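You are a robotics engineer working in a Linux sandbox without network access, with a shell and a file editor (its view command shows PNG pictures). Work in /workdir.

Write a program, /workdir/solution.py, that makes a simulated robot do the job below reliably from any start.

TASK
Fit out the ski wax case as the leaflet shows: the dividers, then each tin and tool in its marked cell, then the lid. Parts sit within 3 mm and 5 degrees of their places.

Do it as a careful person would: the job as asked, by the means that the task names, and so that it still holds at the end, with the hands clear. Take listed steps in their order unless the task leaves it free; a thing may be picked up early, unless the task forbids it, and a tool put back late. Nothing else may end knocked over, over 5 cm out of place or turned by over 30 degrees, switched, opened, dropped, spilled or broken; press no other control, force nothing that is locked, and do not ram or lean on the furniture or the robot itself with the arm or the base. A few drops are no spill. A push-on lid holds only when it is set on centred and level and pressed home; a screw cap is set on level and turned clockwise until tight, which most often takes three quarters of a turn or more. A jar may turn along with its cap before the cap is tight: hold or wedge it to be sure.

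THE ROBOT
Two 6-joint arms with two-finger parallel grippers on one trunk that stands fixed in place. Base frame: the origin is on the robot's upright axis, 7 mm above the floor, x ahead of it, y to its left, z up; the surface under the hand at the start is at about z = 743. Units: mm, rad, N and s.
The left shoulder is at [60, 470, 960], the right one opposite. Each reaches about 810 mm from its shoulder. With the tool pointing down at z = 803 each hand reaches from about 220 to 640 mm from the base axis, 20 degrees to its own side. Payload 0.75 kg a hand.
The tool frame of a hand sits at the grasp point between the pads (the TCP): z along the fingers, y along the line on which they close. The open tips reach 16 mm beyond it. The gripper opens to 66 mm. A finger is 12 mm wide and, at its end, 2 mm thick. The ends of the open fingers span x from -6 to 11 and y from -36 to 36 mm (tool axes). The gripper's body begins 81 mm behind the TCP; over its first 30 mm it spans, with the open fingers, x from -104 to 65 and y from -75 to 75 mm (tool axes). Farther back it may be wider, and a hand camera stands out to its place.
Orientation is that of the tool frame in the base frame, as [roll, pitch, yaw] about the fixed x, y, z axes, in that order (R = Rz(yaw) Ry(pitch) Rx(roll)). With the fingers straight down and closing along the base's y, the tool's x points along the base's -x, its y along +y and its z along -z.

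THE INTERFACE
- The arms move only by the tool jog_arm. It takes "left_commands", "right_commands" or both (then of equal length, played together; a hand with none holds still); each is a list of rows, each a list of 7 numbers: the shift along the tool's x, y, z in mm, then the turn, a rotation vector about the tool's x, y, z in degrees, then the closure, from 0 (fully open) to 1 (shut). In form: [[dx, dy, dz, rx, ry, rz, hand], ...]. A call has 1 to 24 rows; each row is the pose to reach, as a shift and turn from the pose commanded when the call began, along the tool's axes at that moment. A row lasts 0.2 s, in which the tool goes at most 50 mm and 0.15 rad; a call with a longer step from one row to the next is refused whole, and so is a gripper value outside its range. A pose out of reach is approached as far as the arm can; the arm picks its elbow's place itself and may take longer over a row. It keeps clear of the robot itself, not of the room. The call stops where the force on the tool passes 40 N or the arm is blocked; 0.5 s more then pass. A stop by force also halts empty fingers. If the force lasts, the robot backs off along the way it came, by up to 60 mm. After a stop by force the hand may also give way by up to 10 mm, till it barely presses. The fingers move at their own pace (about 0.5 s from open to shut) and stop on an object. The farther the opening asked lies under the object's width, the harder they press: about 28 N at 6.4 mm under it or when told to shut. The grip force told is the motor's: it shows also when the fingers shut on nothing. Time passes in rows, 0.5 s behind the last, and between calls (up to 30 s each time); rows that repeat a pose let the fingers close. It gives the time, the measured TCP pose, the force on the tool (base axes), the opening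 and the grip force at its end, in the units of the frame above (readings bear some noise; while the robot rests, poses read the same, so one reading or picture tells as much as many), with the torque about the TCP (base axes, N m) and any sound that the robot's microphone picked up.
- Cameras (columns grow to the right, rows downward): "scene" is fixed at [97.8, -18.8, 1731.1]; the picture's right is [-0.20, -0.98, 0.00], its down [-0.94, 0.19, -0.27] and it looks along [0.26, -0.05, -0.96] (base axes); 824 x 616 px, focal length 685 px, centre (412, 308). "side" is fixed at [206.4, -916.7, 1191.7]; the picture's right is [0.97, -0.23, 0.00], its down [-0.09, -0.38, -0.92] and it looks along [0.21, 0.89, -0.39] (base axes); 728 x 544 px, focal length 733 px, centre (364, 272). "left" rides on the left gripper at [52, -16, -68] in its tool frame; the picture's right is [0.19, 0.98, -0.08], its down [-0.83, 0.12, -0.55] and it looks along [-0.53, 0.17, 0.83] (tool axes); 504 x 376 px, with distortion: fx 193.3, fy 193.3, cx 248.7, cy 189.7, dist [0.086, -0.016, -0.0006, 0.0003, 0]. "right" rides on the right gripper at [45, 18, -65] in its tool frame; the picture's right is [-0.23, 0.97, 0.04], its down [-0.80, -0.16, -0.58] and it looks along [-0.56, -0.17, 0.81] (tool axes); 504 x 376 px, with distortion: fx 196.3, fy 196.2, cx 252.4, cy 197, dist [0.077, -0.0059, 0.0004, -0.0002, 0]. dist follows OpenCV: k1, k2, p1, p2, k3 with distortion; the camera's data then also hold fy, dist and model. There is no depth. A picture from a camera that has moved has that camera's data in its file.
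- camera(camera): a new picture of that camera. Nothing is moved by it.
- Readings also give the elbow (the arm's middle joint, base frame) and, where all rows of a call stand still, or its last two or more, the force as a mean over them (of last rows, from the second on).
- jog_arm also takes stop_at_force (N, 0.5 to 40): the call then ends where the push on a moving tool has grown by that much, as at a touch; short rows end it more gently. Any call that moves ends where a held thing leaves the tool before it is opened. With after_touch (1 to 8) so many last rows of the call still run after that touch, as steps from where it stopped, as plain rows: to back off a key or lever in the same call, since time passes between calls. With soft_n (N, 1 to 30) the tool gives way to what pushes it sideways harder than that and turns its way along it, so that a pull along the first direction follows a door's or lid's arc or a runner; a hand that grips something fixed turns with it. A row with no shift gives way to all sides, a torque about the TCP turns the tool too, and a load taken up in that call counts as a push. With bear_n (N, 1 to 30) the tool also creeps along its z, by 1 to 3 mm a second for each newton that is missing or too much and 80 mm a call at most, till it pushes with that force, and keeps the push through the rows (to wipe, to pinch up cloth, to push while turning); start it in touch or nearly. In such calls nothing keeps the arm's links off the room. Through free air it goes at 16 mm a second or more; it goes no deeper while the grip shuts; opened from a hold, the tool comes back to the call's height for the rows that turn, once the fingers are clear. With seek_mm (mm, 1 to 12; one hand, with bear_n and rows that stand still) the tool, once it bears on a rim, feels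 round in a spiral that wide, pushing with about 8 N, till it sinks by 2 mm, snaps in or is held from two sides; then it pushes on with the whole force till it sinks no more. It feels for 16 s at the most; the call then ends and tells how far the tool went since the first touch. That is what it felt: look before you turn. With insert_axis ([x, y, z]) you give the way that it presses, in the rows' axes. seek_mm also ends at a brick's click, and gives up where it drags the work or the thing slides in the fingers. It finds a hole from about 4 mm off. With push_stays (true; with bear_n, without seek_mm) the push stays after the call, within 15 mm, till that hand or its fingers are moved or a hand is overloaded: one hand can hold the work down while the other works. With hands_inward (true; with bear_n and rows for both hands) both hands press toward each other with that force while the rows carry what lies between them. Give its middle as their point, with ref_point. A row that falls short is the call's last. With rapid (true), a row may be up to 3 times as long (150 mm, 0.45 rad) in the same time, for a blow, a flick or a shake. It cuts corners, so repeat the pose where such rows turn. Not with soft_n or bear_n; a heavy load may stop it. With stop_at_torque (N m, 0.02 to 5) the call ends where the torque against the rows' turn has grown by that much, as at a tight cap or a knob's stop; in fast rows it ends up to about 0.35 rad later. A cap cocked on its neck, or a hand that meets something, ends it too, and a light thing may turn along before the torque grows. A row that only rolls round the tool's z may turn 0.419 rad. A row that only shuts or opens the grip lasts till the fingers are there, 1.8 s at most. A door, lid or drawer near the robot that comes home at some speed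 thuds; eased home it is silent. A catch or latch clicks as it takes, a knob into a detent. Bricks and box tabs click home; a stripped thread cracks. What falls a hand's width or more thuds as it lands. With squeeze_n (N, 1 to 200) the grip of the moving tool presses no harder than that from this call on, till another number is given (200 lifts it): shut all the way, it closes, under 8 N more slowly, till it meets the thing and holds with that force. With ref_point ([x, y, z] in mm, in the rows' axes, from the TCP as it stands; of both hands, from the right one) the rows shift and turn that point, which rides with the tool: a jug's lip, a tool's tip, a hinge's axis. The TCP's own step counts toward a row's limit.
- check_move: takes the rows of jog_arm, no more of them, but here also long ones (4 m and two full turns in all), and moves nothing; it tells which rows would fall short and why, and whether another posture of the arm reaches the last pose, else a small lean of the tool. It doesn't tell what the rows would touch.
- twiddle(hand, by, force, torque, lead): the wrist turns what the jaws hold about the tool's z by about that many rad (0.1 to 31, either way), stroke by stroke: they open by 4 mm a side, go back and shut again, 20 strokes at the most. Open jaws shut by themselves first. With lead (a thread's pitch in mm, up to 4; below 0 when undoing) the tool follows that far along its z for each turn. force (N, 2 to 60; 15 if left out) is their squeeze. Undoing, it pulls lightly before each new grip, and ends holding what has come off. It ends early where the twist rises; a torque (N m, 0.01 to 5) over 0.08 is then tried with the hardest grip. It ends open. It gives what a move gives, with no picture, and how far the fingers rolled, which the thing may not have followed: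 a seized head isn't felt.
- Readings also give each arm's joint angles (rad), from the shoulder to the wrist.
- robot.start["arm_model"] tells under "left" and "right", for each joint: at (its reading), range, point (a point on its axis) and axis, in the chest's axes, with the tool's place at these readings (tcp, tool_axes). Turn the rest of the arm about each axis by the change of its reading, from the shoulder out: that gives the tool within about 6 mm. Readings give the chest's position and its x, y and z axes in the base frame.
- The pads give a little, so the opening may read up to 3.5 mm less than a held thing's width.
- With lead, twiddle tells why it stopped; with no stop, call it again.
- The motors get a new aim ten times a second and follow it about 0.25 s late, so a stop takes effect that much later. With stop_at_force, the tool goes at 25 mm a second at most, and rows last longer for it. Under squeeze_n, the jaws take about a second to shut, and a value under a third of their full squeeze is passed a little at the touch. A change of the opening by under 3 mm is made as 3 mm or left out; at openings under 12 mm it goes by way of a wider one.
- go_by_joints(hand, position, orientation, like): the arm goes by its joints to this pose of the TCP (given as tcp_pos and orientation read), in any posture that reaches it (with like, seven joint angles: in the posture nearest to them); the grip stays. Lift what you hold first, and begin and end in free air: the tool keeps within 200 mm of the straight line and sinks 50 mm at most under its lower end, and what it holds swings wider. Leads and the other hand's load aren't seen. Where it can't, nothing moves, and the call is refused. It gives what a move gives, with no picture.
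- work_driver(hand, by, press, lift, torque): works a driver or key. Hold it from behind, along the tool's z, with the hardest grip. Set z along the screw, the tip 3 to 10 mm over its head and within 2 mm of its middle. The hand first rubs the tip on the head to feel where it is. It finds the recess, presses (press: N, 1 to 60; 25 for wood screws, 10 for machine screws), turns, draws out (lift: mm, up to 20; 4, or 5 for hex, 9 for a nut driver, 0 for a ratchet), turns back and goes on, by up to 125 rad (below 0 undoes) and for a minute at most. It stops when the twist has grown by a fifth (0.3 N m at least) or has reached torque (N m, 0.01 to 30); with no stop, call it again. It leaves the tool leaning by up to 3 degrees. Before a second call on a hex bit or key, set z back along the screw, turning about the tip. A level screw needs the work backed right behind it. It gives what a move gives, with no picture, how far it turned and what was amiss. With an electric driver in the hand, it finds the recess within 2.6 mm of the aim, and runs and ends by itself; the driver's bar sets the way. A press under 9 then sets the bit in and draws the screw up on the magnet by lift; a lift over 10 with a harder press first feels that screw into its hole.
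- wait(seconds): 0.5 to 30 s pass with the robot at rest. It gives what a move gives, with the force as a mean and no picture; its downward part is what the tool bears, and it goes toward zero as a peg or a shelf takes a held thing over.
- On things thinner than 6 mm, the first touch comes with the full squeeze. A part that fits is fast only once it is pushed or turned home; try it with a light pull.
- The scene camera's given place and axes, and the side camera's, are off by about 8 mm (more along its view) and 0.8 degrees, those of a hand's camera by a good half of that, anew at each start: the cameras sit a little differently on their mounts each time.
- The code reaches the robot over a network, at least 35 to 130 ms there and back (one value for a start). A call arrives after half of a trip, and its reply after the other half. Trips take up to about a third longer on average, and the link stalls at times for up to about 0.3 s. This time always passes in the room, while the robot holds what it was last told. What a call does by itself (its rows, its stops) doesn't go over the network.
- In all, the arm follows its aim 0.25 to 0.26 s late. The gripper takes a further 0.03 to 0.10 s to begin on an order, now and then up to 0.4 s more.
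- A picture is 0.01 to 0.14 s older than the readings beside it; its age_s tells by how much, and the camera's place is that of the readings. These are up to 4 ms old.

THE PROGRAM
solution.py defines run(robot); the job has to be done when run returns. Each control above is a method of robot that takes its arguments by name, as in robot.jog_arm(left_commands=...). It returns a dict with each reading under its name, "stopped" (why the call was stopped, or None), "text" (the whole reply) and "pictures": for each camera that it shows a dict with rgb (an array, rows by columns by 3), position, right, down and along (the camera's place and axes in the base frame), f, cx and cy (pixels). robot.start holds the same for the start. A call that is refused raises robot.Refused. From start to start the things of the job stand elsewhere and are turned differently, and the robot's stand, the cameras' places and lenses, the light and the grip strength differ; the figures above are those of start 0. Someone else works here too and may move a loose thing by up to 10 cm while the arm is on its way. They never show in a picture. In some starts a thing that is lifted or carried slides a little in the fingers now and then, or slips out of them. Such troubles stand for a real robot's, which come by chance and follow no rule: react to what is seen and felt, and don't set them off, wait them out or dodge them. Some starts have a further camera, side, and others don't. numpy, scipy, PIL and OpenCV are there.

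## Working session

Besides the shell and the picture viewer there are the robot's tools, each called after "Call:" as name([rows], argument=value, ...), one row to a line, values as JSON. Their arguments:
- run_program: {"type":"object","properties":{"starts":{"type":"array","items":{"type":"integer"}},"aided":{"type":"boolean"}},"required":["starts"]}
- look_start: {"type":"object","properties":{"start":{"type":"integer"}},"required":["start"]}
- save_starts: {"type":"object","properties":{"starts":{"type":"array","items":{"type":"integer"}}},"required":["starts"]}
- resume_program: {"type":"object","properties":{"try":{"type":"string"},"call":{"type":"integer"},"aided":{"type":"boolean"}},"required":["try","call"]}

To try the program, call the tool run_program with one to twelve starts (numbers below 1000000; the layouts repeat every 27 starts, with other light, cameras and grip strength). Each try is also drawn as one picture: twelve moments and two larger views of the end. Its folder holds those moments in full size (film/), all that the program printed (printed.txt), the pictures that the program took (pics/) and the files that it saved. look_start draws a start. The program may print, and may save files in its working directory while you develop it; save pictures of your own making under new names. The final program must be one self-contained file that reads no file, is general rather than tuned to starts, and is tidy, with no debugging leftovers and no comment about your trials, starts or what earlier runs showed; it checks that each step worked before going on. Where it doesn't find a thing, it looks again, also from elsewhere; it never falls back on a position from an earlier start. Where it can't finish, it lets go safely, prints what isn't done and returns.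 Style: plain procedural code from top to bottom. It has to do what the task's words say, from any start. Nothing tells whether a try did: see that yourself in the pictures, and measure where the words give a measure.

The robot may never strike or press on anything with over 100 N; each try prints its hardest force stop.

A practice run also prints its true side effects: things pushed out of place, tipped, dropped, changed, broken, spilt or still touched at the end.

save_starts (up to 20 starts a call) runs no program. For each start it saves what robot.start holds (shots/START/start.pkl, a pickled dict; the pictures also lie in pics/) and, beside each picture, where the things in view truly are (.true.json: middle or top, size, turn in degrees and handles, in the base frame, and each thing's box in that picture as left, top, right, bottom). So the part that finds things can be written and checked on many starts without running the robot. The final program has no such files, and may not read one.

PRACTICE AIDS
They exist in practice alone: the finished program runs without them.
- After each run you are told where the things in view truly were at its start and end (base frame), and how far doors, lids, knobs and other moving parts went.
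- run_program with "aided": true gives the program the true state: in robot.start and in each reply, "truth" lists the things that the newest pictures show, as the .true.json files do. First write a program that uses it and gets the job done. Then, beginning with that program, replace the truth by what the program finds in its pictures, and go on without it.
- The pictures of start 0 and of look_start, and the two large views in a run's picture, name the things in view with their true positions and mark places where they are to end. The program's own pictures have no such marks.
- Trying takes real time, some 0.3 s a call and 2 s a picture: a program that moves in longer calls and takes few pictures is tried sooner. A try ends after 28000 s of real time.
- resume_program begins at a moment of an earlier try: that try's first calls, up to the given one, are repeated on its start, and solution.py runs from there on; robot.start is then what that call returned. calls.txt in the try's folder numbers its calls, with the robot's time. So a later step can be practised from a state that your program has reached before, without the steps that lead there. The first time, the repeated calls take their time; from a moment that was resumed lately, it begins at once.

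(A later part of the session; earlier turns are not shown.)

View /workdir/v/ov0.png

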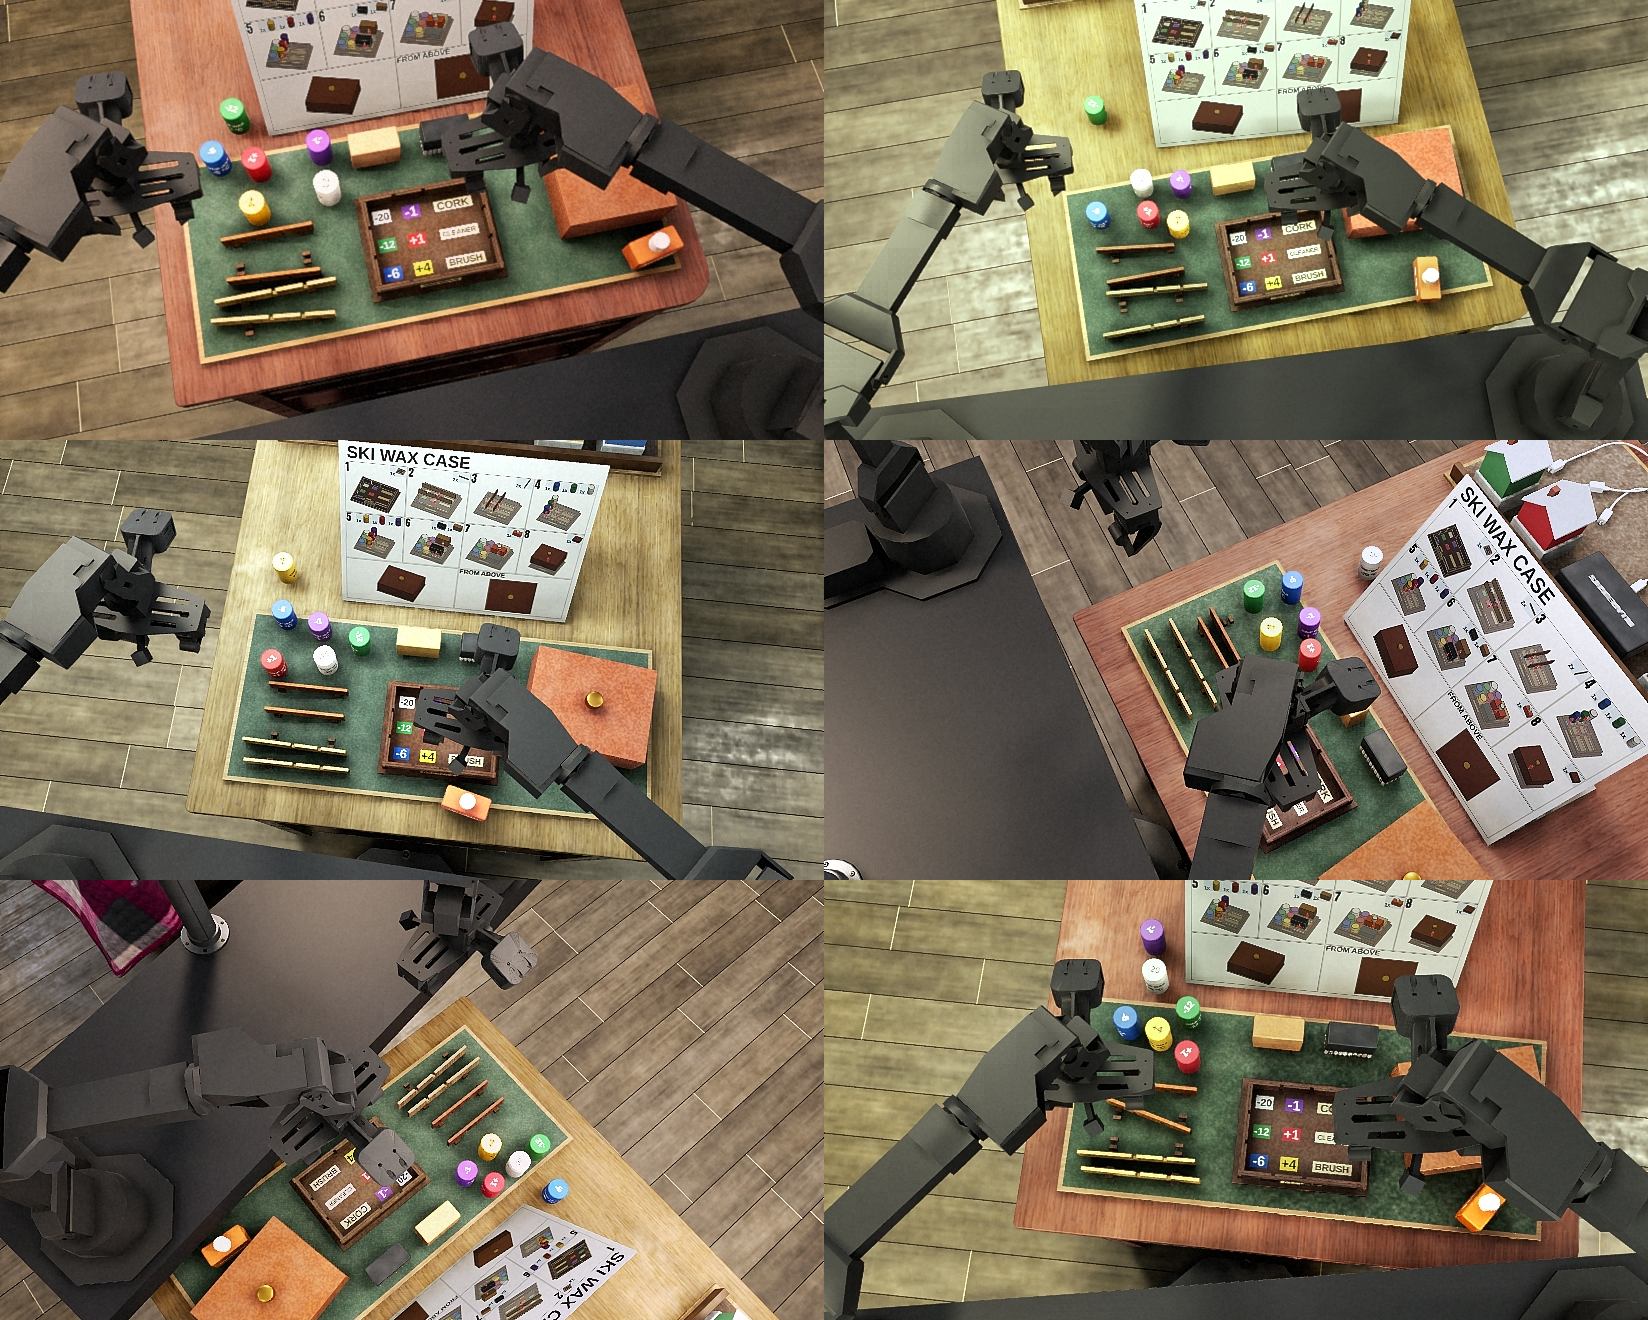

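View /workdir/v/ov18.png

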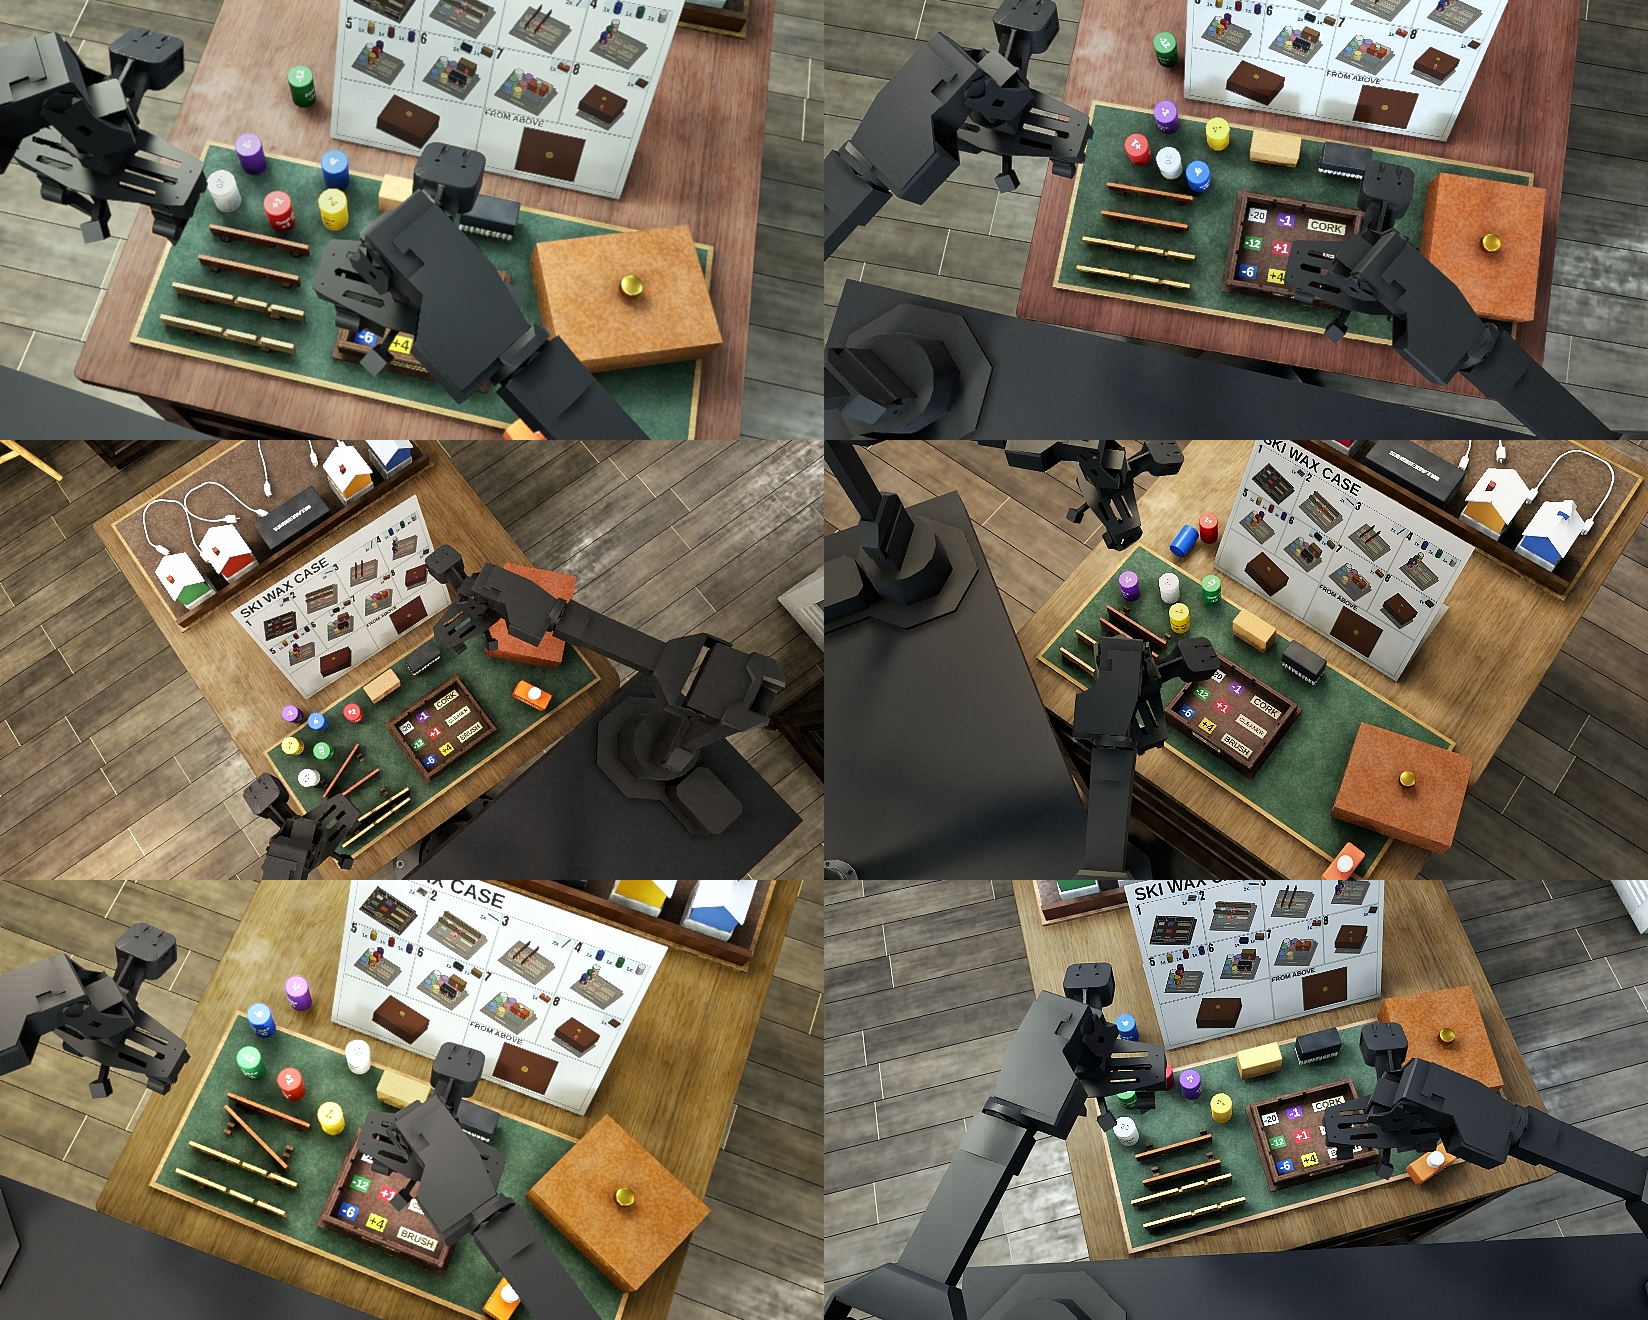

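View /workdir/v/ov6.png

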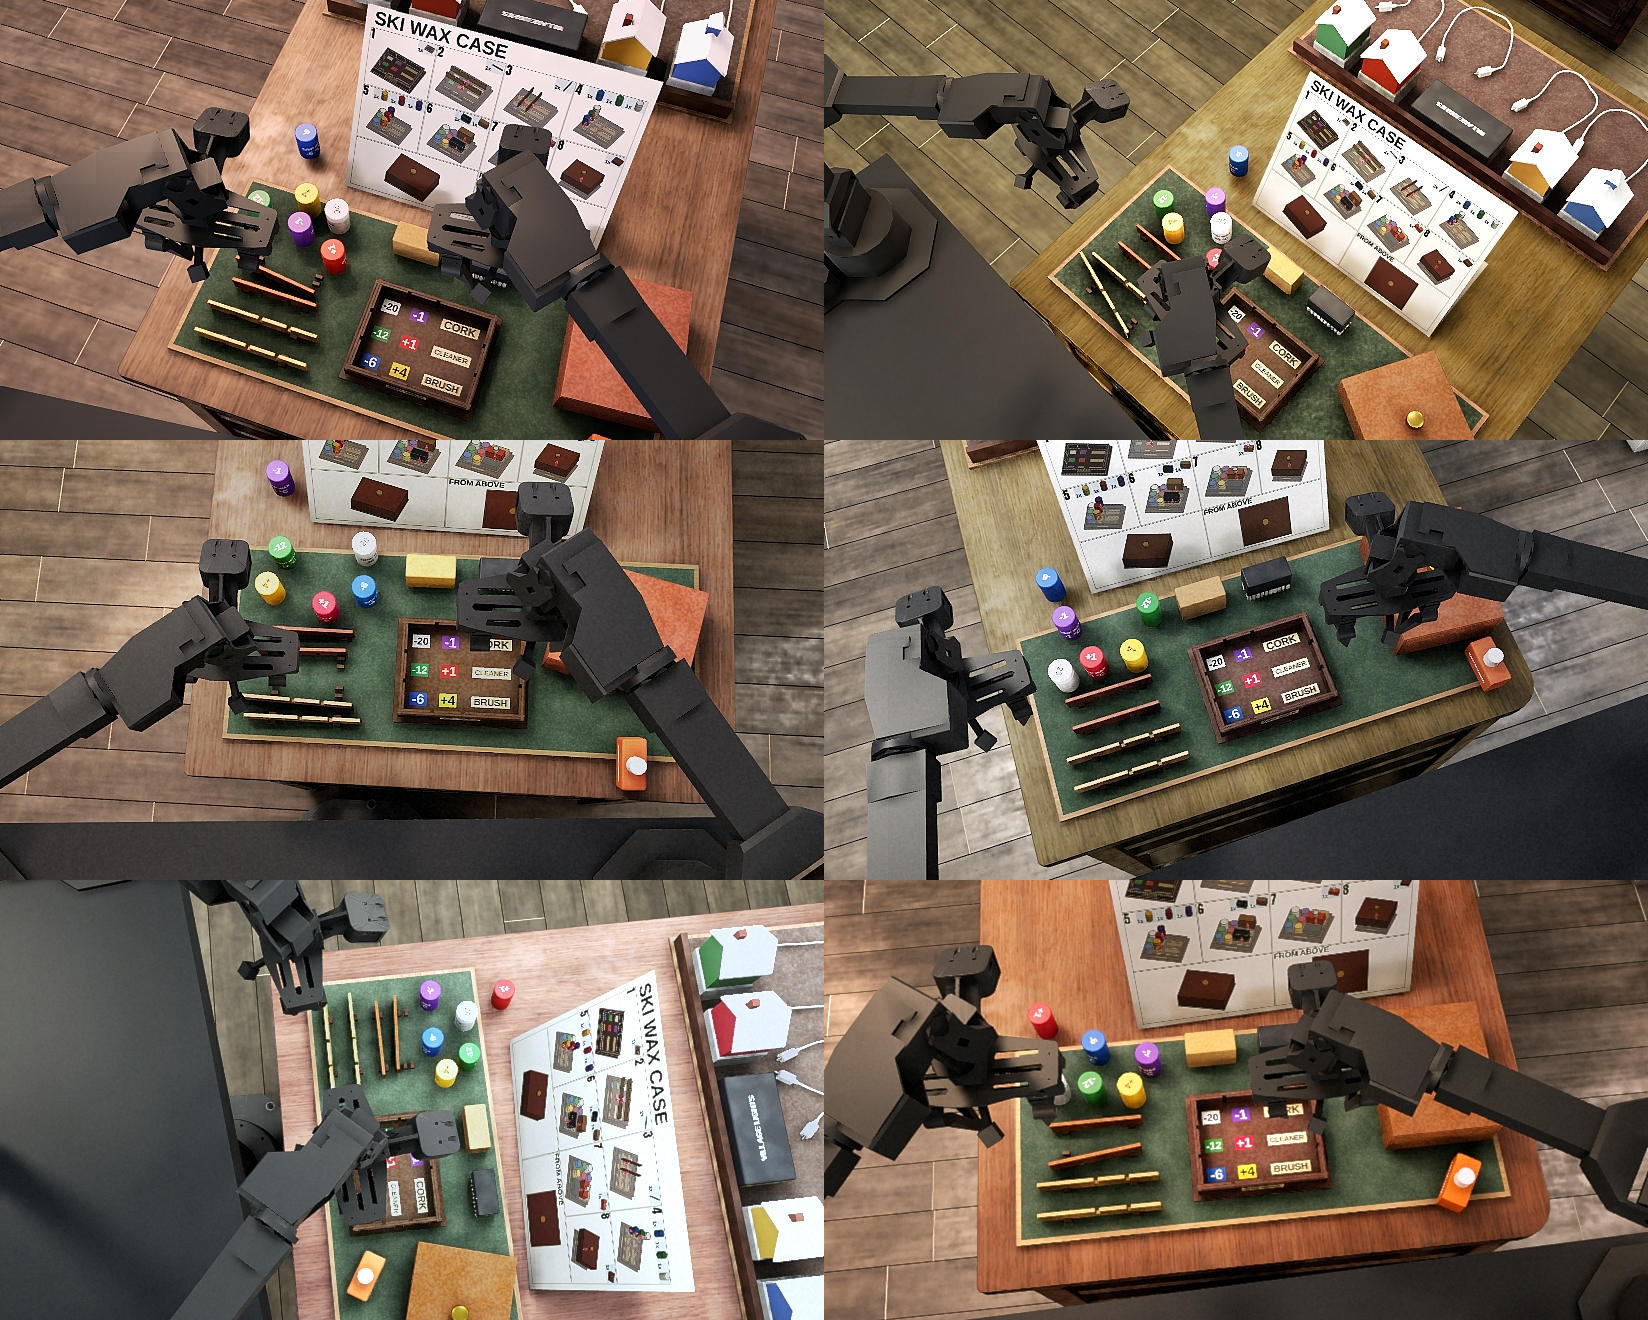

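View /workdir/v/ov12.png

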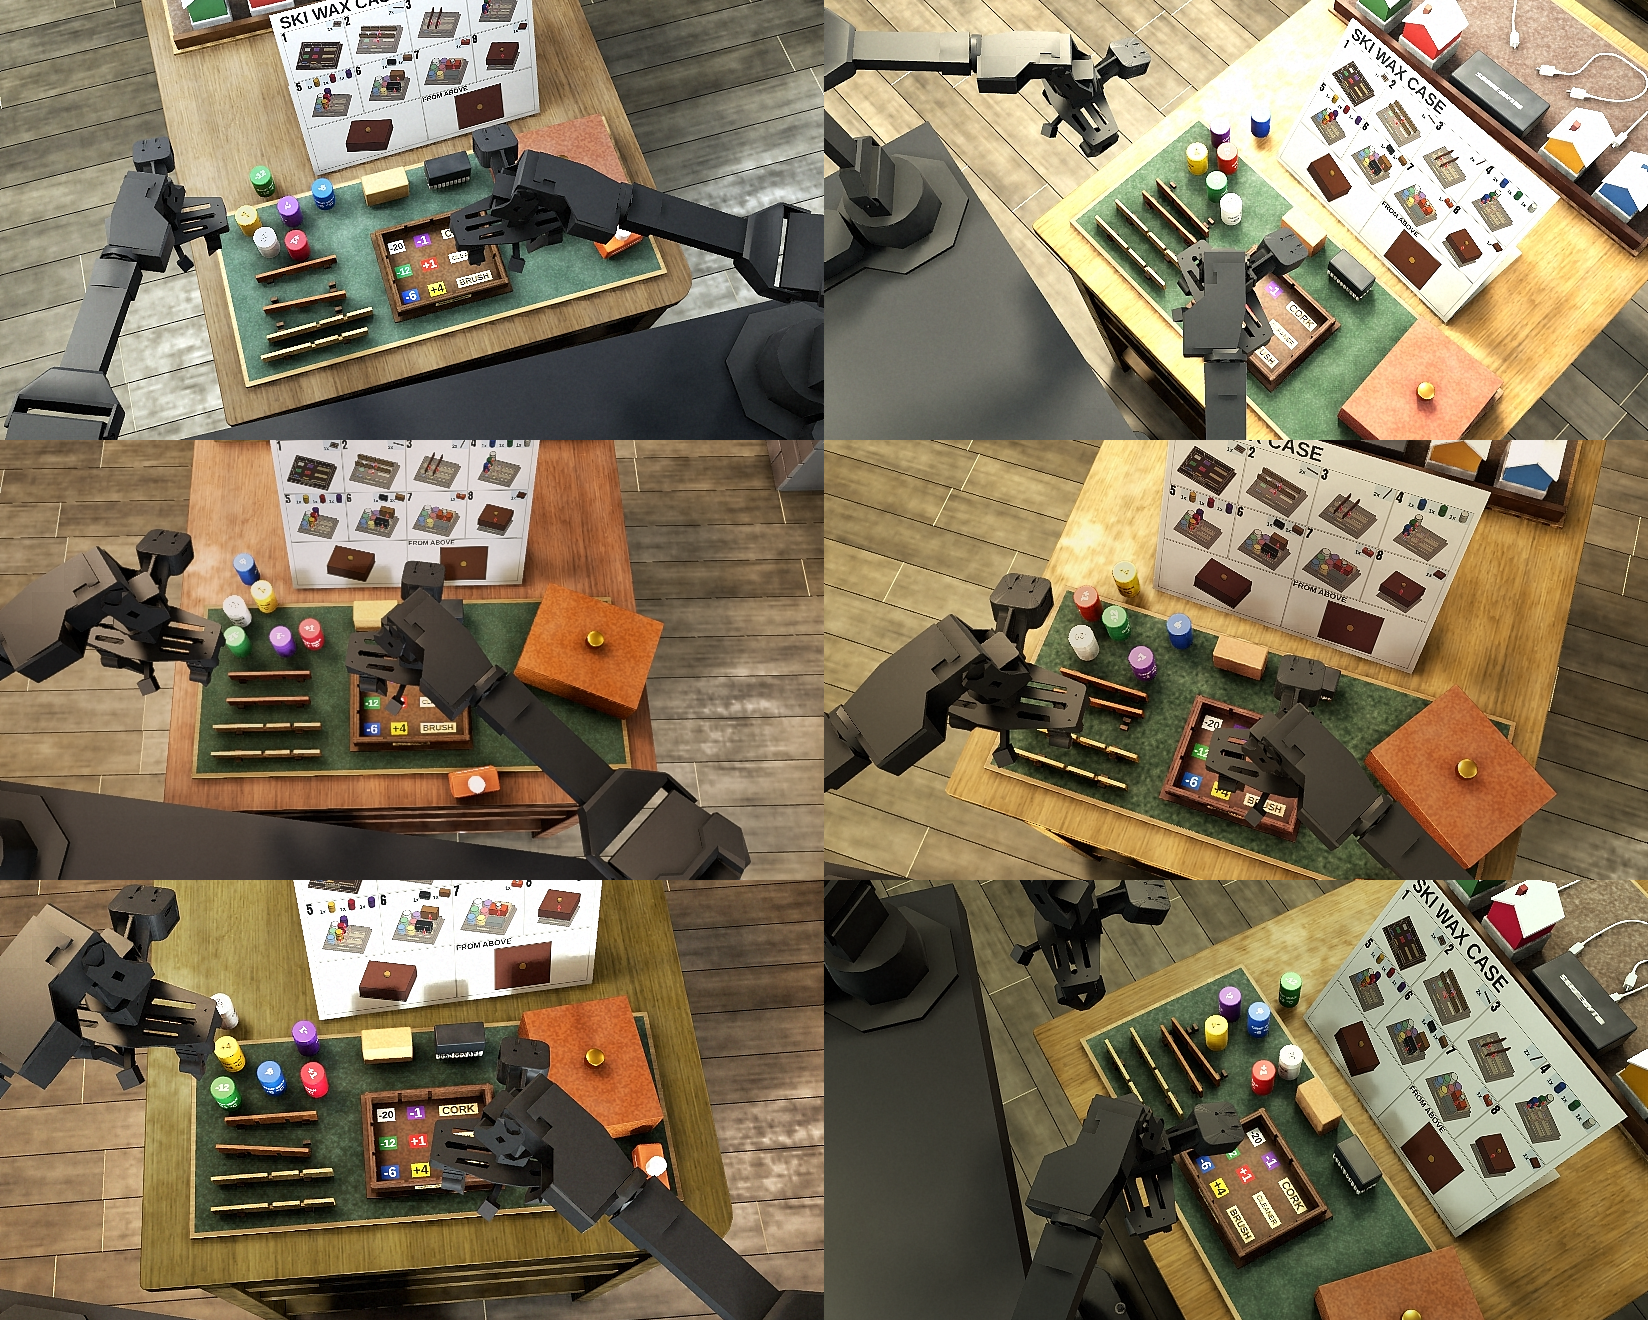

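Call:
look_start(start=21)

```text
time: 0.0
left_tcp_pos: [379.4, 284.2, 1036.1]
left_orientation: [3.135, -0.01, 3.142]
left_contact_force: [0.2, 0.0, 0.1]
left_wrist_torque: [0.01, -0.04, 0.01]
left_gripper_width: 66.0
left_grasp_force: 0.1
left_joint angles: [0.527, 0.044, 0.0, 1.599, 0.0, 1.513, 0.527]
left_elbow: [123.0, 433.0, 1257.2]
right_tcp_pos: [289.8, -18.3, 1056.1]
right_orientation: [-3.126, -0.007, -3.141]
right_contact_force: [0.4, -0.5, 0.0]
right_wrist_torque: [-0.01, 0.01, -0.01]
right_gripper_width: 66.0
right_grasp_force: 0.1
right_joint angles: [1.101, 0.621, 0.0, 0.656, 0.0, 1.881, 1.1]
right_elbow: [161.2, -270.9, 1169.0]
chest position: [0.1, 0.1, 960.0]
chest axes: [[1.0, -0.0004, 0.0], [0.0004, 1.0, 0.0], [0.0, 0.0, 1.0]]
pictures: runs/003_start21/pics/000_scene.png, runs/003_start21/pics/000_right.png, runs/003_start21/pics/000_left.png, runs/003_start21/pics/000_side.png
```

Call:
save_starts(starts=[27,28,29,30,31,32,33,34,35,36,37,38,39,40,41,42,43,44,48,75])

```text
shots/27: start.pkl, pics/000_scene.true.json, pics/000_right.true.json, pics/000_left.true.json, pics/000_side.true.json
shots/28: start.pkl, pics/000_scene.true.json, pics/000_right.true.json, pics/000_left.true.json, pics/000_side.true.json
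shots/29: start.pkl, pics/000_scene.true.json, pics/000_right.true.json, pics/000_left.true.json, pics/000_side.true.json
shots/30: start.pkl, pics/000_scene.true.json, pics/000_right.true.json, pics/000_left.true.json, pics/000_side.true.json
shots/31: start.pkl, pics/000_scene.true.json, pics/000_right.true.json, pics/000_left.true.json, pics/000_side.true.json
shots/32: start.pkl, pics/000_scene.true.json, pics/000_right.true.json, pics/000_left.true.json, pics/000_side.true.json
shots/33: start.pkl, pics/000_scene.true.json, pics/000_right.true.json, pics/000_left.true.json, pics/000_side.true.json
shots/34: start.pkl, pics/000_scene.true.json, pics/000_right.true.json, pics/000_left.true.json, pics/000_side.true.json
shots/35: start.pkl, pics/000_scene.true.json, pics/000_right.true.json, pics/000_left.true.json, pics/000_side.true.json
shots/36: start.pkl, pics/000_scene.true.json, pics/000_right.true.json, pics/000_left.true.json, pics/000_side.true.json
shots/37: start.pkl, pics/000_scene.true.json, pics/000_right.true.json, pics/000_left.true.json, pics/000_side.true.json
shots/38: start.pkl, pics/000_scene.true.json, pics/000_right.true.json, pics/000_left.true.json, pics/000_side.true.json
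shots/39: start.pkl, pics/000_scene.true.json, pics/000_right.true.json, pics/000_left.true.json, pics/000_side.true.json
shots/40: start.pkl, pics/000_scene.true.json, pics/000_right.true.json, pics/000_left.true.json, pics/000_side.true.json
shots/41: start.pkl, pics/000_scene.true.json, pics/000_right.true.json, pics/000_left.true.json, pics/000_side.true.json
shots/42: start.pkl, pics/000_scene.true.json, pics/000_right.true.json, pics/000_left.true.json, pics/000_side.true.json
shots/43: start.pkl, pics/000_scene.true.json, pics/000_right.true.json, pics/000_left.true.json, pics/000_side.true.json
shots/44: start.pkl, pics/000_scene.true.json, pics/000_right.true.json, pics/000_left.true.json, pics/000_side.true.json
shots/48: start.pkl, pics/000_scene.true.json, pics/000_right.true.json, pics/000_left.true.json, pics/000_side.true.json
shots/75: start.pkl, pics/000_scene.true.json, pics/000_right.true.json, pics/000_left.true.json, pics/000_side.true.json
```

View /workdir/runs/003_start21/pics/000_side.png

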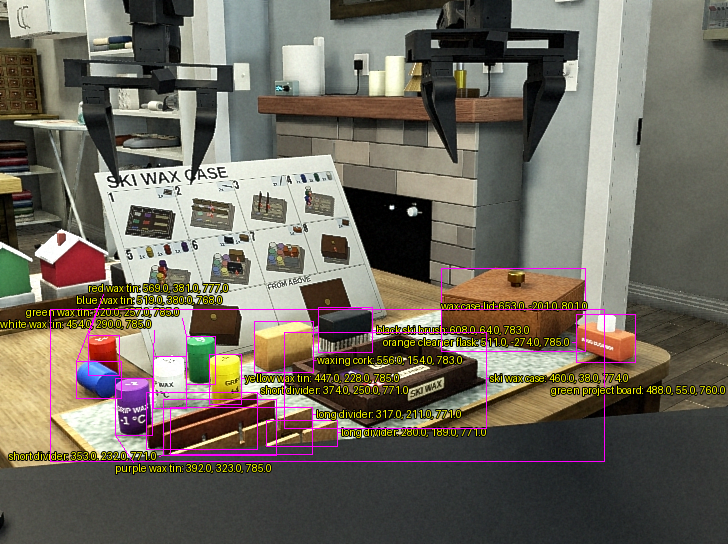

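```bash
cd /workdir; cat > dev/common.py <<'E'
import pickle,json,glob,cv2,numpy as np,os
def truth(s):
    th={}
    for f in glob.glob(f'/workdir/shots/{s}/pics/*.true.json'):
        for t in json.load(open(f))['things']: th[(t['name'],tuple(t['centre']))]=t
    return [th[k] for k in sorted(th)]
def start(s): return pickle.load(open(f'/workdir/shots/{s}/start.pkl','rb'))
def allstarts(): return sorted(int(x) for x in os.listdir('/workdir/shots'))
E
cat > dev/ov2.py <<'E'
from common import *
for s in (0,27,21,48,75):
    print(s)
    for t in truth(s): print('   ',t['name'],t['centre'],t['size'],t['yaw'],t['tilt'],t['foot_top_z'])
print()
for s in allstarts():
    T=truth(s)
    c=[t for t in T if t['name']=='ski wax case'][0]
    print(s,list(start(s)['pictures'])[3:],len(T),[(t['name'],t['tilt'],t['foot_top_z'][0]-c['foot_top_z'][0]) for t in T if t['tilt']>0])
E
cd dev; python3 ov2.py
```

```text
0
    black ski brush [547.0, -172.0, 776.0] [74.0, 36.0, 50.0] -90.0 0 [751.0, 801.0]
    blue wax tin [577.0, 172.0, 778.0] [36.0, 36.0, 53.0] -75.0 0 [751.0, 805.0]
    green project board [434.0, -116.0, 752.0] [713.0, 307.0, 17.0] -90.0 0 [743.0, 760.0]
    green wax tin [644.0, 135.0, 770.0] [36.0, 36.0, 53.0] -119.0 0 [743.0, 797.0]
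    long divider [324.0, 127.0, 764.0] [173.0, 5.0, 26.0] 82.0 0 [751.0, 777.0]
    long divider [361.0, 117.0, 764.0] [173.0, 5.0, 26.0] 90.0 0 [751.0, 777.0]
    orange cleaner flask [312.0, -429.0, 778.0] [74.0, 36.0, 54.0] 101.0 0 [751.0, 805.0]
    purple wax tin [563.0, 17.0, 778.0] [36.0, 36.0, 53.0] 110.0 0 [751.0, 805.0]
    red wax tin [555.0, 113.0, 778.0] [36.0, 36.0, 53.0] 141.0 0 [751.0, 805.0]
    short divider [385.0, 117.0, 764.0] [135.0, 5.0, 26.0] 85.0 0 [751.0, 777.0]
    short divider [450.0, 117.0, 764.0] [135.0, 5.0, 26.0] 90.0 0 [751.0, 777.0]
    ski wax case [399.0, -116.0, 767.0] [201.0, 162.0, 32.0] -90.0 0 [751.0, 783.0]
    wax case lid [454.0, -386.0, 795.0] [197.0, 159.0, 87.0] 0.0 0 [751.0, 838.0]
    waxing cork [548.0, -63.0, 776.0] [74.0, 36.0, 50.0] -90.0 0 [751.0, 801.0]
    white wax tin [497.0, 18.0, 778.0] [36.0, 36.0, 53.0] 168.0 0 [751.0, 805.0]
    yellow wax tin [487.0, 126.0, 778.0] [36.0, 36.0, 53.0] 169.0 0 [751.0, 805.0]
27
    black ski brush [547.0, -172.0, 776.0] [74.0, 36.0, 50.0] -90.0 0 [751.0, 801.0]
    blue wax tin [577.0, 172.0, 778.0] [36.0, 36.0, 53.0] -75.0 0 [751.0, 805.0]
    green project board [434.0, -116.0, 752.0] [713.0, 307.0, 17.0] -90.0 0 [743.0, 760.0]
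    green wax tin [644.0, 135.0, 770.0] [36.0, 36.0, 53.0] -119.0 0 [743.0, 797.0]
    long divider [324.0, 127.0, 764.0] [173.0, 5.0, 26.0] 82.0 0 [751.0, 777.0]
    long divider [361.0, 117.0, 764.0] [173.0, 5.0, 26.0] 90.0 0 [751.0, 777.0]
    orange cleaner flask [312.0, -429.0, 778.0] [74.0, 36.0, 54.0] 101.0 0 [751.0, 805.0]
    purple wax tin [563.0, 17.0, 778.0] [36.0, 36.0, 53.0] 110.0 0 [751.0, 805.0]
    red wax tin [555.0, 113.0, 778.0] [36.0, 36.0, 53.0] 141.0 0 [751.0, 805.0]
    short divider [385.0, 117.0, 764.0] [135.0, 5.0, 26.0] 85.0 0 [751.0, 777.0]
    short divider [450.0, 117.0, 764.0] [135.0, 5.0, 26.0] 90.0 0 [751.0, 777.0]
    ski wax case [399.0, -116.0, 767.0] [201.0, 162.0, 32.0] -90.0 0 [751.0, 783.0]
    wax case lid [454.0, -386.0, 795.0] [197.0, 159.0, 87.0] 0.0 0 [751.0, 838.0]
    waxing cork [548.0, -63.0, 776.0] [74.0, 36.0, 50.0] -90.0 0 [751.0, 801.0]
    white wax tin [497.0, 18.0, 778.0] [36.0, 36.0, 53.0] 168.0 0 [751.0, 805.0]
    yellow wax tin [487.0, 126.0, 778.0] [36.0, 36.0, 53.0] 169.0 0 [751.0, 805.0]
21
    black ski brush [608.0, 64.0, 783.0] [71.0, 34.0, 47.0] -60.0 0 [759.0, 806.0]
    blue wax tin [519.0, 380.0, 768.0] [34.0, 34.0, 51.0] 125.0 90 [748.0, 788.0]
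    green project board [488.0, 55.0, 760.0] [677.0, 292.0, 16.0] -60.0 0 [752.0, 768.0]
    green wax tin [520.0, 257.0, 785.0] [34.0, 34.0, 51.0] 17.0 0 [759.0, 810.0]
    long divider [280.0, 189.0, 771.0] [164.0, 5.0, 24.0] 120.0 0 [759.0, 784.0]
    long divider [317.0, 211.0, 771.0] [164.0, 5.0, 24.0] 120.0 0 [759.0, 784.0]
    orange cleaner flask [511.0, -274.0, 785.0] [71.0, 34.0, 52.0] 27.0 0 [759.0, 811.0]
    purple wax tin [392.0, 323.0, 785.0] [34.0, 34.0, 51.0] -92.0 0 [759.0, 810.0]
    red wax tin [569.0, 381.0, 777.0] [34.0, 34.0, 51.0] 125.0 0 [752.0, 802.0]
    short divider [353.0, 232.0, 771.0] [128.0, 5.0, 24.0] 120.0 0 [759.0, 784.0]
    short divider [374.0, 250.0, 771.0] [128.0, 5.0, 24.0] 121.0 0 [759.0, 784.0]
    ski wax case [460.0, 38.0, 774.0] [191.0, 154.0, 30.0] -60.0 0 [759.0, 789.0]
    wax case lid [653.0, -201.0, 801.0] [187.0, 150.0, 83.0] -44.0 0 [759.0, 842.0]
    waxing cork [556.0, 154.0, 783.0] [71.0, 34.0, 47.0] -60.0 0 [759.0, 806.0]
    white wax tin [454.0, 290.0, 785.0] [34.0, 34.0, 51.0] -138.0 0 [759.0, 810.0]
    yellow wax tin [447.0, 228.0, 785.0] [34.0, 34.0, 51.0] -24.0 0 [759.0, 810.0]
48
    black ski brush [608.0, 65.0, 783.0] [71.0, 34.0, 47.0] -60.0 0 [759.0, 806.0]
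    blue wax tin [519.0, 380.0, 768.0] [34.0, 34.0, 51.0] 125.0 90 [748.0, 788.0]
    green project board [488.0, 55.0, 760.0] [677.0, 292.0, 16.0] -60.0 0 [752.0, 768.0]
    green wax tin [520.0, 257.0, 785.0] [34.0, 34.0, 51.0] 17.0 0 [759.0, 810.0]
    long divider [280.0, 190.0, 771.0] [164.0, 5.0, 24.0] 120.0 0 [759.0, 784.0]
    long divider [316.0, 211.0, 771.0] [164.0, 5.0, 24.0] 120.0 0 [759.0, 784.0]
    orange cleaner flask [512.0, -274.0, 785.0] [71.0, 34.0, 52.0] 27.0 0 [759.0, 811.0]
    purple wax tin [392.0, 323.0, 785.0] [34.0, 34.0, 51.0] -92.0 0 [759.0, 810.0]
    red wax tin [569.0, 381.0, 777.0] [34.0, 34.0, 51.0] 125.0 0 [752.0, 802.0]
    short divider [353.0, 232.0, 771.0] [128.0, 5.0, 24.0] 120.0 0 [759.0, 784.0]
    short divider [374.0, 250.0, 771.0] [128.0, 5.0, 24.0] 121.0 0 [759.0, 784.0]
    ski wax case [460.0, 39.0, 774.0] [191.0, 154.0, 30.0] -60.0 0 [759.0, 789.0]
    wax case lid [653.0, -200.0, 801.0] [187.0, 150.0, 83.0] -44.0 0 [759.0, 842.0]
    waxing cork [556.0, 154.0, 783.0] [71.0, 34.0, 47.0] -60.0 0 [759.0, 806.0]
    white wax tin [454.0, 291.0, 785.0] [34.0, 34.0, 51.0] -138.0 0 [759.0, 810.0]
    yellow wax tin [447.0, 228.0, 785.0] [34.0, 34.0, 51.0] -24.0 0 [759.0, 810.0]
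75
    black ski brush [608.0, 65.0, 783.0] [71.0, 34.0, 47.0] -60.0 0 [759.0, 806.0]
    blue wax tin [519.0, 380.0, 768.0] [34.0, 34.0, 51.0] 125.0 90 [748.0, 788.0]
    green project board [488.0, 55.0, 760.0] [677.0, 292.0, 16.0] -60.0 0 [752.0, 768.0]
    green wax tin [520.0, 257.0, 785.0] [34.0, 34.0, 51.0] 17.0 0 [759.0, 810.0]
    long divider [280.0, 190.0, 771.0] [164.0, 5.0, 24.0] 120.0 0 [759.0, 784.0]
    long divider [316.0, 211.0, 771.0] [164.0, 5.0, 24.0] 120.0 0 [759.0, 784.0]
    orange cleaner flask [512.0, -274.0, 785.0] [71.0, 34.0, 52.0] 27.0 0 [759.0, 811.0]
    purple wax tin [392.0, 323.0, 785.0] [34.0, 34.0, 51.0] -92.0 0 [759.0, 810.0]
    red wax tin [569.0, 381.0, 777.0] [34.0, 34.0, 51.0] 125.0 0 [752.0, 802.0]
    short divider [353.0, 232.0, 771.0] [128.0, 5.0, 24.0] 120.0 0 [759.0, 784.0]
    short divider [374.0, 250.0, 771.0] [128.0, 5.0, 24.0] 121.0 0 [759.0, 784.0]
    ski wax case [460.0, 39.0, 774.0] [191.0, 154.0, 30.0] -60.0 0 [759.0, 789.0]
    wax case lid [653.0, -200.0, 801.0] [187.0, 150.0, 83.0] -44.0 0 [759.0, 842.0]
    waxing cork [556.0, 154.0, 783.0] [71.0, 34.0, 47.0] -60.0 0 [759.0, 806.0]
    white wax tin [454.0, 291.0, 785.0] [34.0, 34.0, 51.0] -138.0 0 [759.0, 810.0]
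    yellow wax tin [447.0, 228.0, 785.0] [34.0, 34.0, 51.0] -24.0 0 [759.0, 810.0]

0 ['side'] 16 []
1 ['side'] 16 [('short divider', 1, 0.0)]
2 ['side'] 16 []
3 ['side'] 16 []
4 ['side'] 16 []
5 ['side'] 16 []
6 ['side'] 16 []
7 ['side'] 16 []
8 ['side'] 16 [('orange cleaner flask', 12, -8.0)]
9 ['side'] 16 []
10 ['side'] 16 []
11 ['side'] 16 []
12 ['side'] 16 []
13 ['side'] 16 []
14 ['side'] 16 [('orange cleaner flask', 20, -8.0)]
15 ['side'] 16 []
16 ['side'] 16 []
17 ['side'] 16 []
18 ['side'] 16 []
19 ['side'] 16 []
20 ['side'] 16 []
21 ['side'] 16 [('blue wax tin', 90, -11.0)]
22 ['side'] 16 []
23 ['side'] 16 []
24 ['side'] 16 []
25 ['side'] 16 [('orange cleaner flask', 22, -8.0)]
26 ['side'] 16 [('orange cleaner flask', 10, -8.0)]
27 ['side'] 16 []
28 ['side'] 16 [('short divider', 1, 0.0)]
29 ['side'] 16 []
30 ['side'] 16 []
31 ['side'] 16 []
32 ['side'] 16 []
33 ['side'] 16 []
34 ['side'] 16 []
35 ['side'] 16 [('orange cleaner flask', 12, -8.0)]
36 ['side'] 16 []
37 ['side'] 16 []
38 ['side'] 16 []
39 ['side'] 16 []
40 ['side'] 16 []
41 ['side'] 16 [('orange cleaner flask', 20, -8.0)]
42 ['side'] 16 []
43 ['side'] 16 []
44 ['side'] 16 []
48 ['side'] 16 [('blue wax tin', 90, -11.0)]
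75 ['side'] 16 [('blue wax tin', 90, -11.0)]
```

```bash
cd /workdir; cat > solution.py <<'E'
import numpy as np, pickle, os, sys, time
from scipy.spatial.transform import Rotation as Rot
DOWN=np.diag([-1.,1,-1])
def Rz(d): return Rot.from_euler('z',d,degrees=True).as_matrix()
def Ry(d): return Rot.from_euler('y',d,degrees=True).as_matrix()
def run(robot):
    print(os.getcwd(), os.listdir('.'), os.path.exists('/workdir/dev'), os.cpu_count(), [a for a in dir(robot) if not a.startswith('_')])
    log=[robot.start]; st={'r':robot.start}
    def pose(h):
        r=st['r']; return np.array(r[h+'_tcp_pos']),Rot.from_euler('xyz',r[h+'_orientation']).as_matrix()
    cmd={h:(pose(h)[0],DOWN.copy()) for h in('left','right')}
    def move(h,p,R,g=0,hold=1):
        p=np.array(p,float)
        while True:
            p0,R0=cmd[h]
            d=R0.T@(p-p0); w=Rot.from_matrix(R0.T@R).as_rotvec()
            n=int(max(np.linalg.norm(d)/35,np.linalg.norm(w)/0.12))+1
            k=min(n,22)
            rows=[list(d*i/n)+list(np.degrees(w)*i/n)+[g] for i in range(1,k+1)]
            rows+=rows[-1:]*hold
            t=time.time()
            r=robot.jog_arm(**{h+'_commands':rows}); st['r']=r
            cmd[h]=(p0+R0@d*k/n,R0@Rot.from_rotvec(w*k/n).as_matrix())
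            pm,Rm=pose(h)
            print(h,'to',p,'err',np.round(pm-cmd[h][0],1),np.round(np.degrees(Rot.from_matrix(Rm@cmd[h][1].T).as_rotvec()),2),r['stopped'],r[h+'_contact_force'],list(r['pictures']),round(time.time()-t,2),r['time'])
            if k==n: break
        return r
    def pic(c):
        t=time.time(); r=robot.camera(camera=c); log.append(r); print('pic',len(log)-1,c,round(time.time()-t,2)); return r
    r=move('left',[300,380,1000],DOWN); print(r['text'])
    move('right',[250,-420,1050],DOWN)
    r=pic('scene'); print(r['text'],r.keys()); pic('side')
    print(robot.check_move(right_commands=[[-900,0,0,0,0,0,0]])['text'])
    print(robot.check_move(right_commands=[[0,0,0,0,0,0,0]])['text'])
    for y in (-200,-116,-30):
        move('right',[600,y,1010],Ry(-25)@DOWN); pic('right')
    move('right',[560,-116,900],Ry(-25)@DOWN); pic('right')
    move('right',[400,-116,900],DOWN); pic('right')
    move('right',[380,-116,850],DOWN); pic('right')
    move('right',[380,-116,820],DOWN); pic('right'); pic('side'); pic('scene')
    move('right',[400,-116,850],Ry(30)@DOWN); pic('right')
    move('right',[380,-116,820],Ry(30)@DOWN); pic('right')
    move('right',[400,-130,830],Rz(90)@DOWN); pic('right')
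    move('right',[400,-70,815],Rz(90)@DOWN); pic('right')
    move('right',[400,-70,815],Rz(90)@Ry(30)@DOWN); pic('right')
    move('right',[400,-160,820],Rz(-90)@DOWN); pic('right')
    move('right',[400,-160,900],DOWN)
    move('right',[300,-380,900],DOWN); pic('right')
    move('right',[250,-420,850],DOWN); pic('right')
    move('left',[350,120,880],DOWN); pic('left')
    move('left',[300,120,820],DOWN); pic('left')
    move('left',[410,120,820],DOWN); pic('left')
    for g in (0.3,0.6,0.85,1):
        r=move('left',[410,120,820],DOWN,g,3); print(r['left_gripper_width'],r['left_grasp_force']); pic('left')
    pic('side')
    pickle.dump(log,open('log.pkl','wb'))
E
```

```text
(no output)
```

Call:
run_program(starts=[0], aided=true)

```text
start 0: the program ran to its end; ended at 55 s after 55 calls; force stops 0; side effects: none; picture: runs/005_start0/film.png
truly, at the start (base frame, mm): long divider middle [324.0, 127.0, 764.0], turned 82.0 degrees; short divider middle [385.0, 117.0, 764.0], turned 85.0 degrees; long divider middle [361.0, 117.0, 764.0], turned 90.0 degrees; short divider middle [450.0, 117.0, 764.0], turned 90.0 degrees; white wax tin middle [497.0, 18.0, 778.0], turned 168.0 degrees; green wax tin middle [644.0, 135.0, 770.0], turned -119.0 degrees; blue wax tin middle [577.0, 172.0, 778.0], turned -75.0 degrees; purple wax tin middle [563.0, 17.0, 778.0], turned 110.0 degrees; red wax tin middle [555.0, 113.0, 778.0], turned 141.0 degrees; yellow wax tin middle [487.0, 126.0, 778.0], turned 169.0 degrees; waxing cork middle [548.0, -63.0, 776.0], turned -90.0 degrees; black ski brush middle [547.0, -172.0, 776.0], turned -90.0 degrees; orange cleaner flask middle [312.0, -429.0, 778.0], turned 101.0 degrees; wax case lid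 middle [454.0, -386.0, 795.0], turned 0.0 degrees; ski wax case middle [399.0, -116.0, 767.0], turned -90.0 degrees; green project board middle [434.0, -116.0, 752.0], turned -90.0 degrees
truly, at the end (base frame, mm): long divider middle [324.0, 127.0, 764.0], turned 82.0 degrees; short divider middle [385.0, 117.0, 764.0], turned 85.0 degrees; long divider middle [361.0, 117.0, 764.0], turned 90.0 degrees; short divider middle [450.0, 117.0, 764.0], turned 90.0 degrees; white wax tin middle [497.0, 18.0, 778.0], turned 168.0 degrees; green wax tin middle [644.0, 135.0, 770.0], turned -119.0 degrees; blue wax tin middle [577.0, 172.0, 778.0], turned -75.0 degrees; purple wax tin middle [563.0, 17.0, 778.0], turned 110.0 degrees; red wax tin middle [555.0, 113.0, 778.0], turned 141.0 degrees; yellow wax tin middle [487.0, 126.0, 778.0], turned 169.0 degrees; waxing cork middle [548.0, -63.0, 776.0], turned -90.0 degrees; black ski brush middle [547.0, -172.0, 776.0], turned -90.0 degrees; orange cleaner flask middle [312.0, -429.0, 778.0], turned 101.0 degrees; wax case lid middle [454.0, -386.0, 795.0], turned 0.0 degrees; green project board middle [434.0, -116.0, 752.0], turned -90.0 degrees; ski wax case middle [405.0, -142.0, 767.0], turned -86.0 degrees
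116.  900.] err [  -1.9 -116.8  -11.5] [-0.78  0.98 -0.2 ] None [4.9, 4.0, 0.0] [] 1.22 14.4
pic 7 right 0.55
right to [ 380. -116.  850.] err [  -0.6 -115.7    5.1] [ 0.09 -0.23  0.26] None [2.3, 0.8, 1.6] [] 0.88 15.8
pic 8 right 0.78
right to [ 380. -116.  820.] err [  -1.4 -114.1    5.5] [ 0.38 -0.4   0.21] None [1.1, 0.6, 1.3] [] 0.7 16.9
pic 9 right 0.57
pic 10 side 0.65
pic 11 scene 0.85
right to [ 400. -116.  850.] err [  -4.3 -114.5    1.2] [-0.28  0.02  0.37] None [-6.3, -3.2, 0.0] [] 1.31 19.1
pic 12 right 0.61
right to [ 380. -116.  820.] err [  -1.5 -116.1    2.9] [-0.08  0.08 -0.05] None [0.9, 0.9, 0.9] [] 0.86 20.5
pic 13 right 0.56
right to [ 400. -130.  830.] err [  -6.5 -116.1   -8.4] [-0.97  1.47 -0.08] None [5.7, 3.1, -2.1] [] 2.52 24.2
pic 14 right 0.9
right to [400. -70. 815.] err [  -5.3 -118.4    2.2] [ 0.    0.09 -0.01] None [-4.9, -3.9, 1.1] [] 0.87 25.6
pic 15 right 0.6
right to [400. -70. 815.] err [  -4.  -115.8    2. ] [-0.02  0.62 -0.14] None [-4.4, -5.4, 0.8] [] 1.25 27.5
pic 16 right 0.55
right to [ 400. -160.  820.] err [  -7.  -114.3  -10. ] [-0.92  1.77  0.49] None [4.7, 3.5, -1.7] [] 6.26 32.8
right to [ 400. -160.  820.] err [  -5.8 -114.1   -8.6] [-0.58  1.69  0.29] None [4.4, 2.6, -2.3] [] 1.59 34.6
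pic 17 right 0.78
right to [ 400. -160.  900.] err [  -7.  -117.3  -12.5] [-1.01  2.18 -0.01] None [0.8, -0.5, -3.1] [] 2.43 38.4
right to [ 300. -380.  900.] err [  -2.4 -115.3   -1.2] [0.49 1.32 0.02] None [4.3, 0.4, -0.5] [] 1.81 40.6
pic 18 right 0.67
right to [ 250. -420.  850.] err [  -2.2 -114.9    0.9] [0.61 0.69 0.09] None [3.6, -0.4, -0.9] [] 1.02 42.1
pic 19 right 0.56
left to [350. 120. 880.] err [-0.3  3.3  2.3] [0.32 0.29 0.09] None [-4.1, 4.8, -0.7] [] 1.79 44.9
pic 20 left 0.96
left to [300. 120. 820.] err [ 2.  -0.7  5. ] [0.09 0.11 0.09] None [0.2, -0.8, 2.4] [] 0.99 46.4
pic 21 left 0.63
left to [410. 120. 820.] err [-2.6  0.7  4. ] [0.32 0.4  0.02] None [-4.9, 3.7, 0.2] [] 1.15 48.2
pic 22 left 0.65
left to [410. 120. 820.] err [-2.5  0.6  4.1] [0.32 0.4  0.02] None [-1.9, 1.7, 0.7] [] 1.08 49.9
45.9 0.1
pic 23 left 0.75
left to [410. 120. 820.] err [-2.5  0.6  4.1] [0.32 0.4  0.02] None [-2.6, 2.1, 1.2] [] 1.04 51.7
26.0 0.0
pic 24 left 0.57
left to [410. 120. 820.] err [-2.5  0.6  4.1] [0.32 0.4  0.02] None [-2.8, 2.2, 1.0] [] 1.05 53.5
9.9 0.0
pic 25 left 0.56
left to [410. 120. 820.] err [-2.5  0.6  4.1] [0.32 0.4  0.02] None [-3.5, 2.2, 1.5] [] 1.02 55.2
0.0 21.7
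pic 26 left 0.96
pic 27 side 0.84
```

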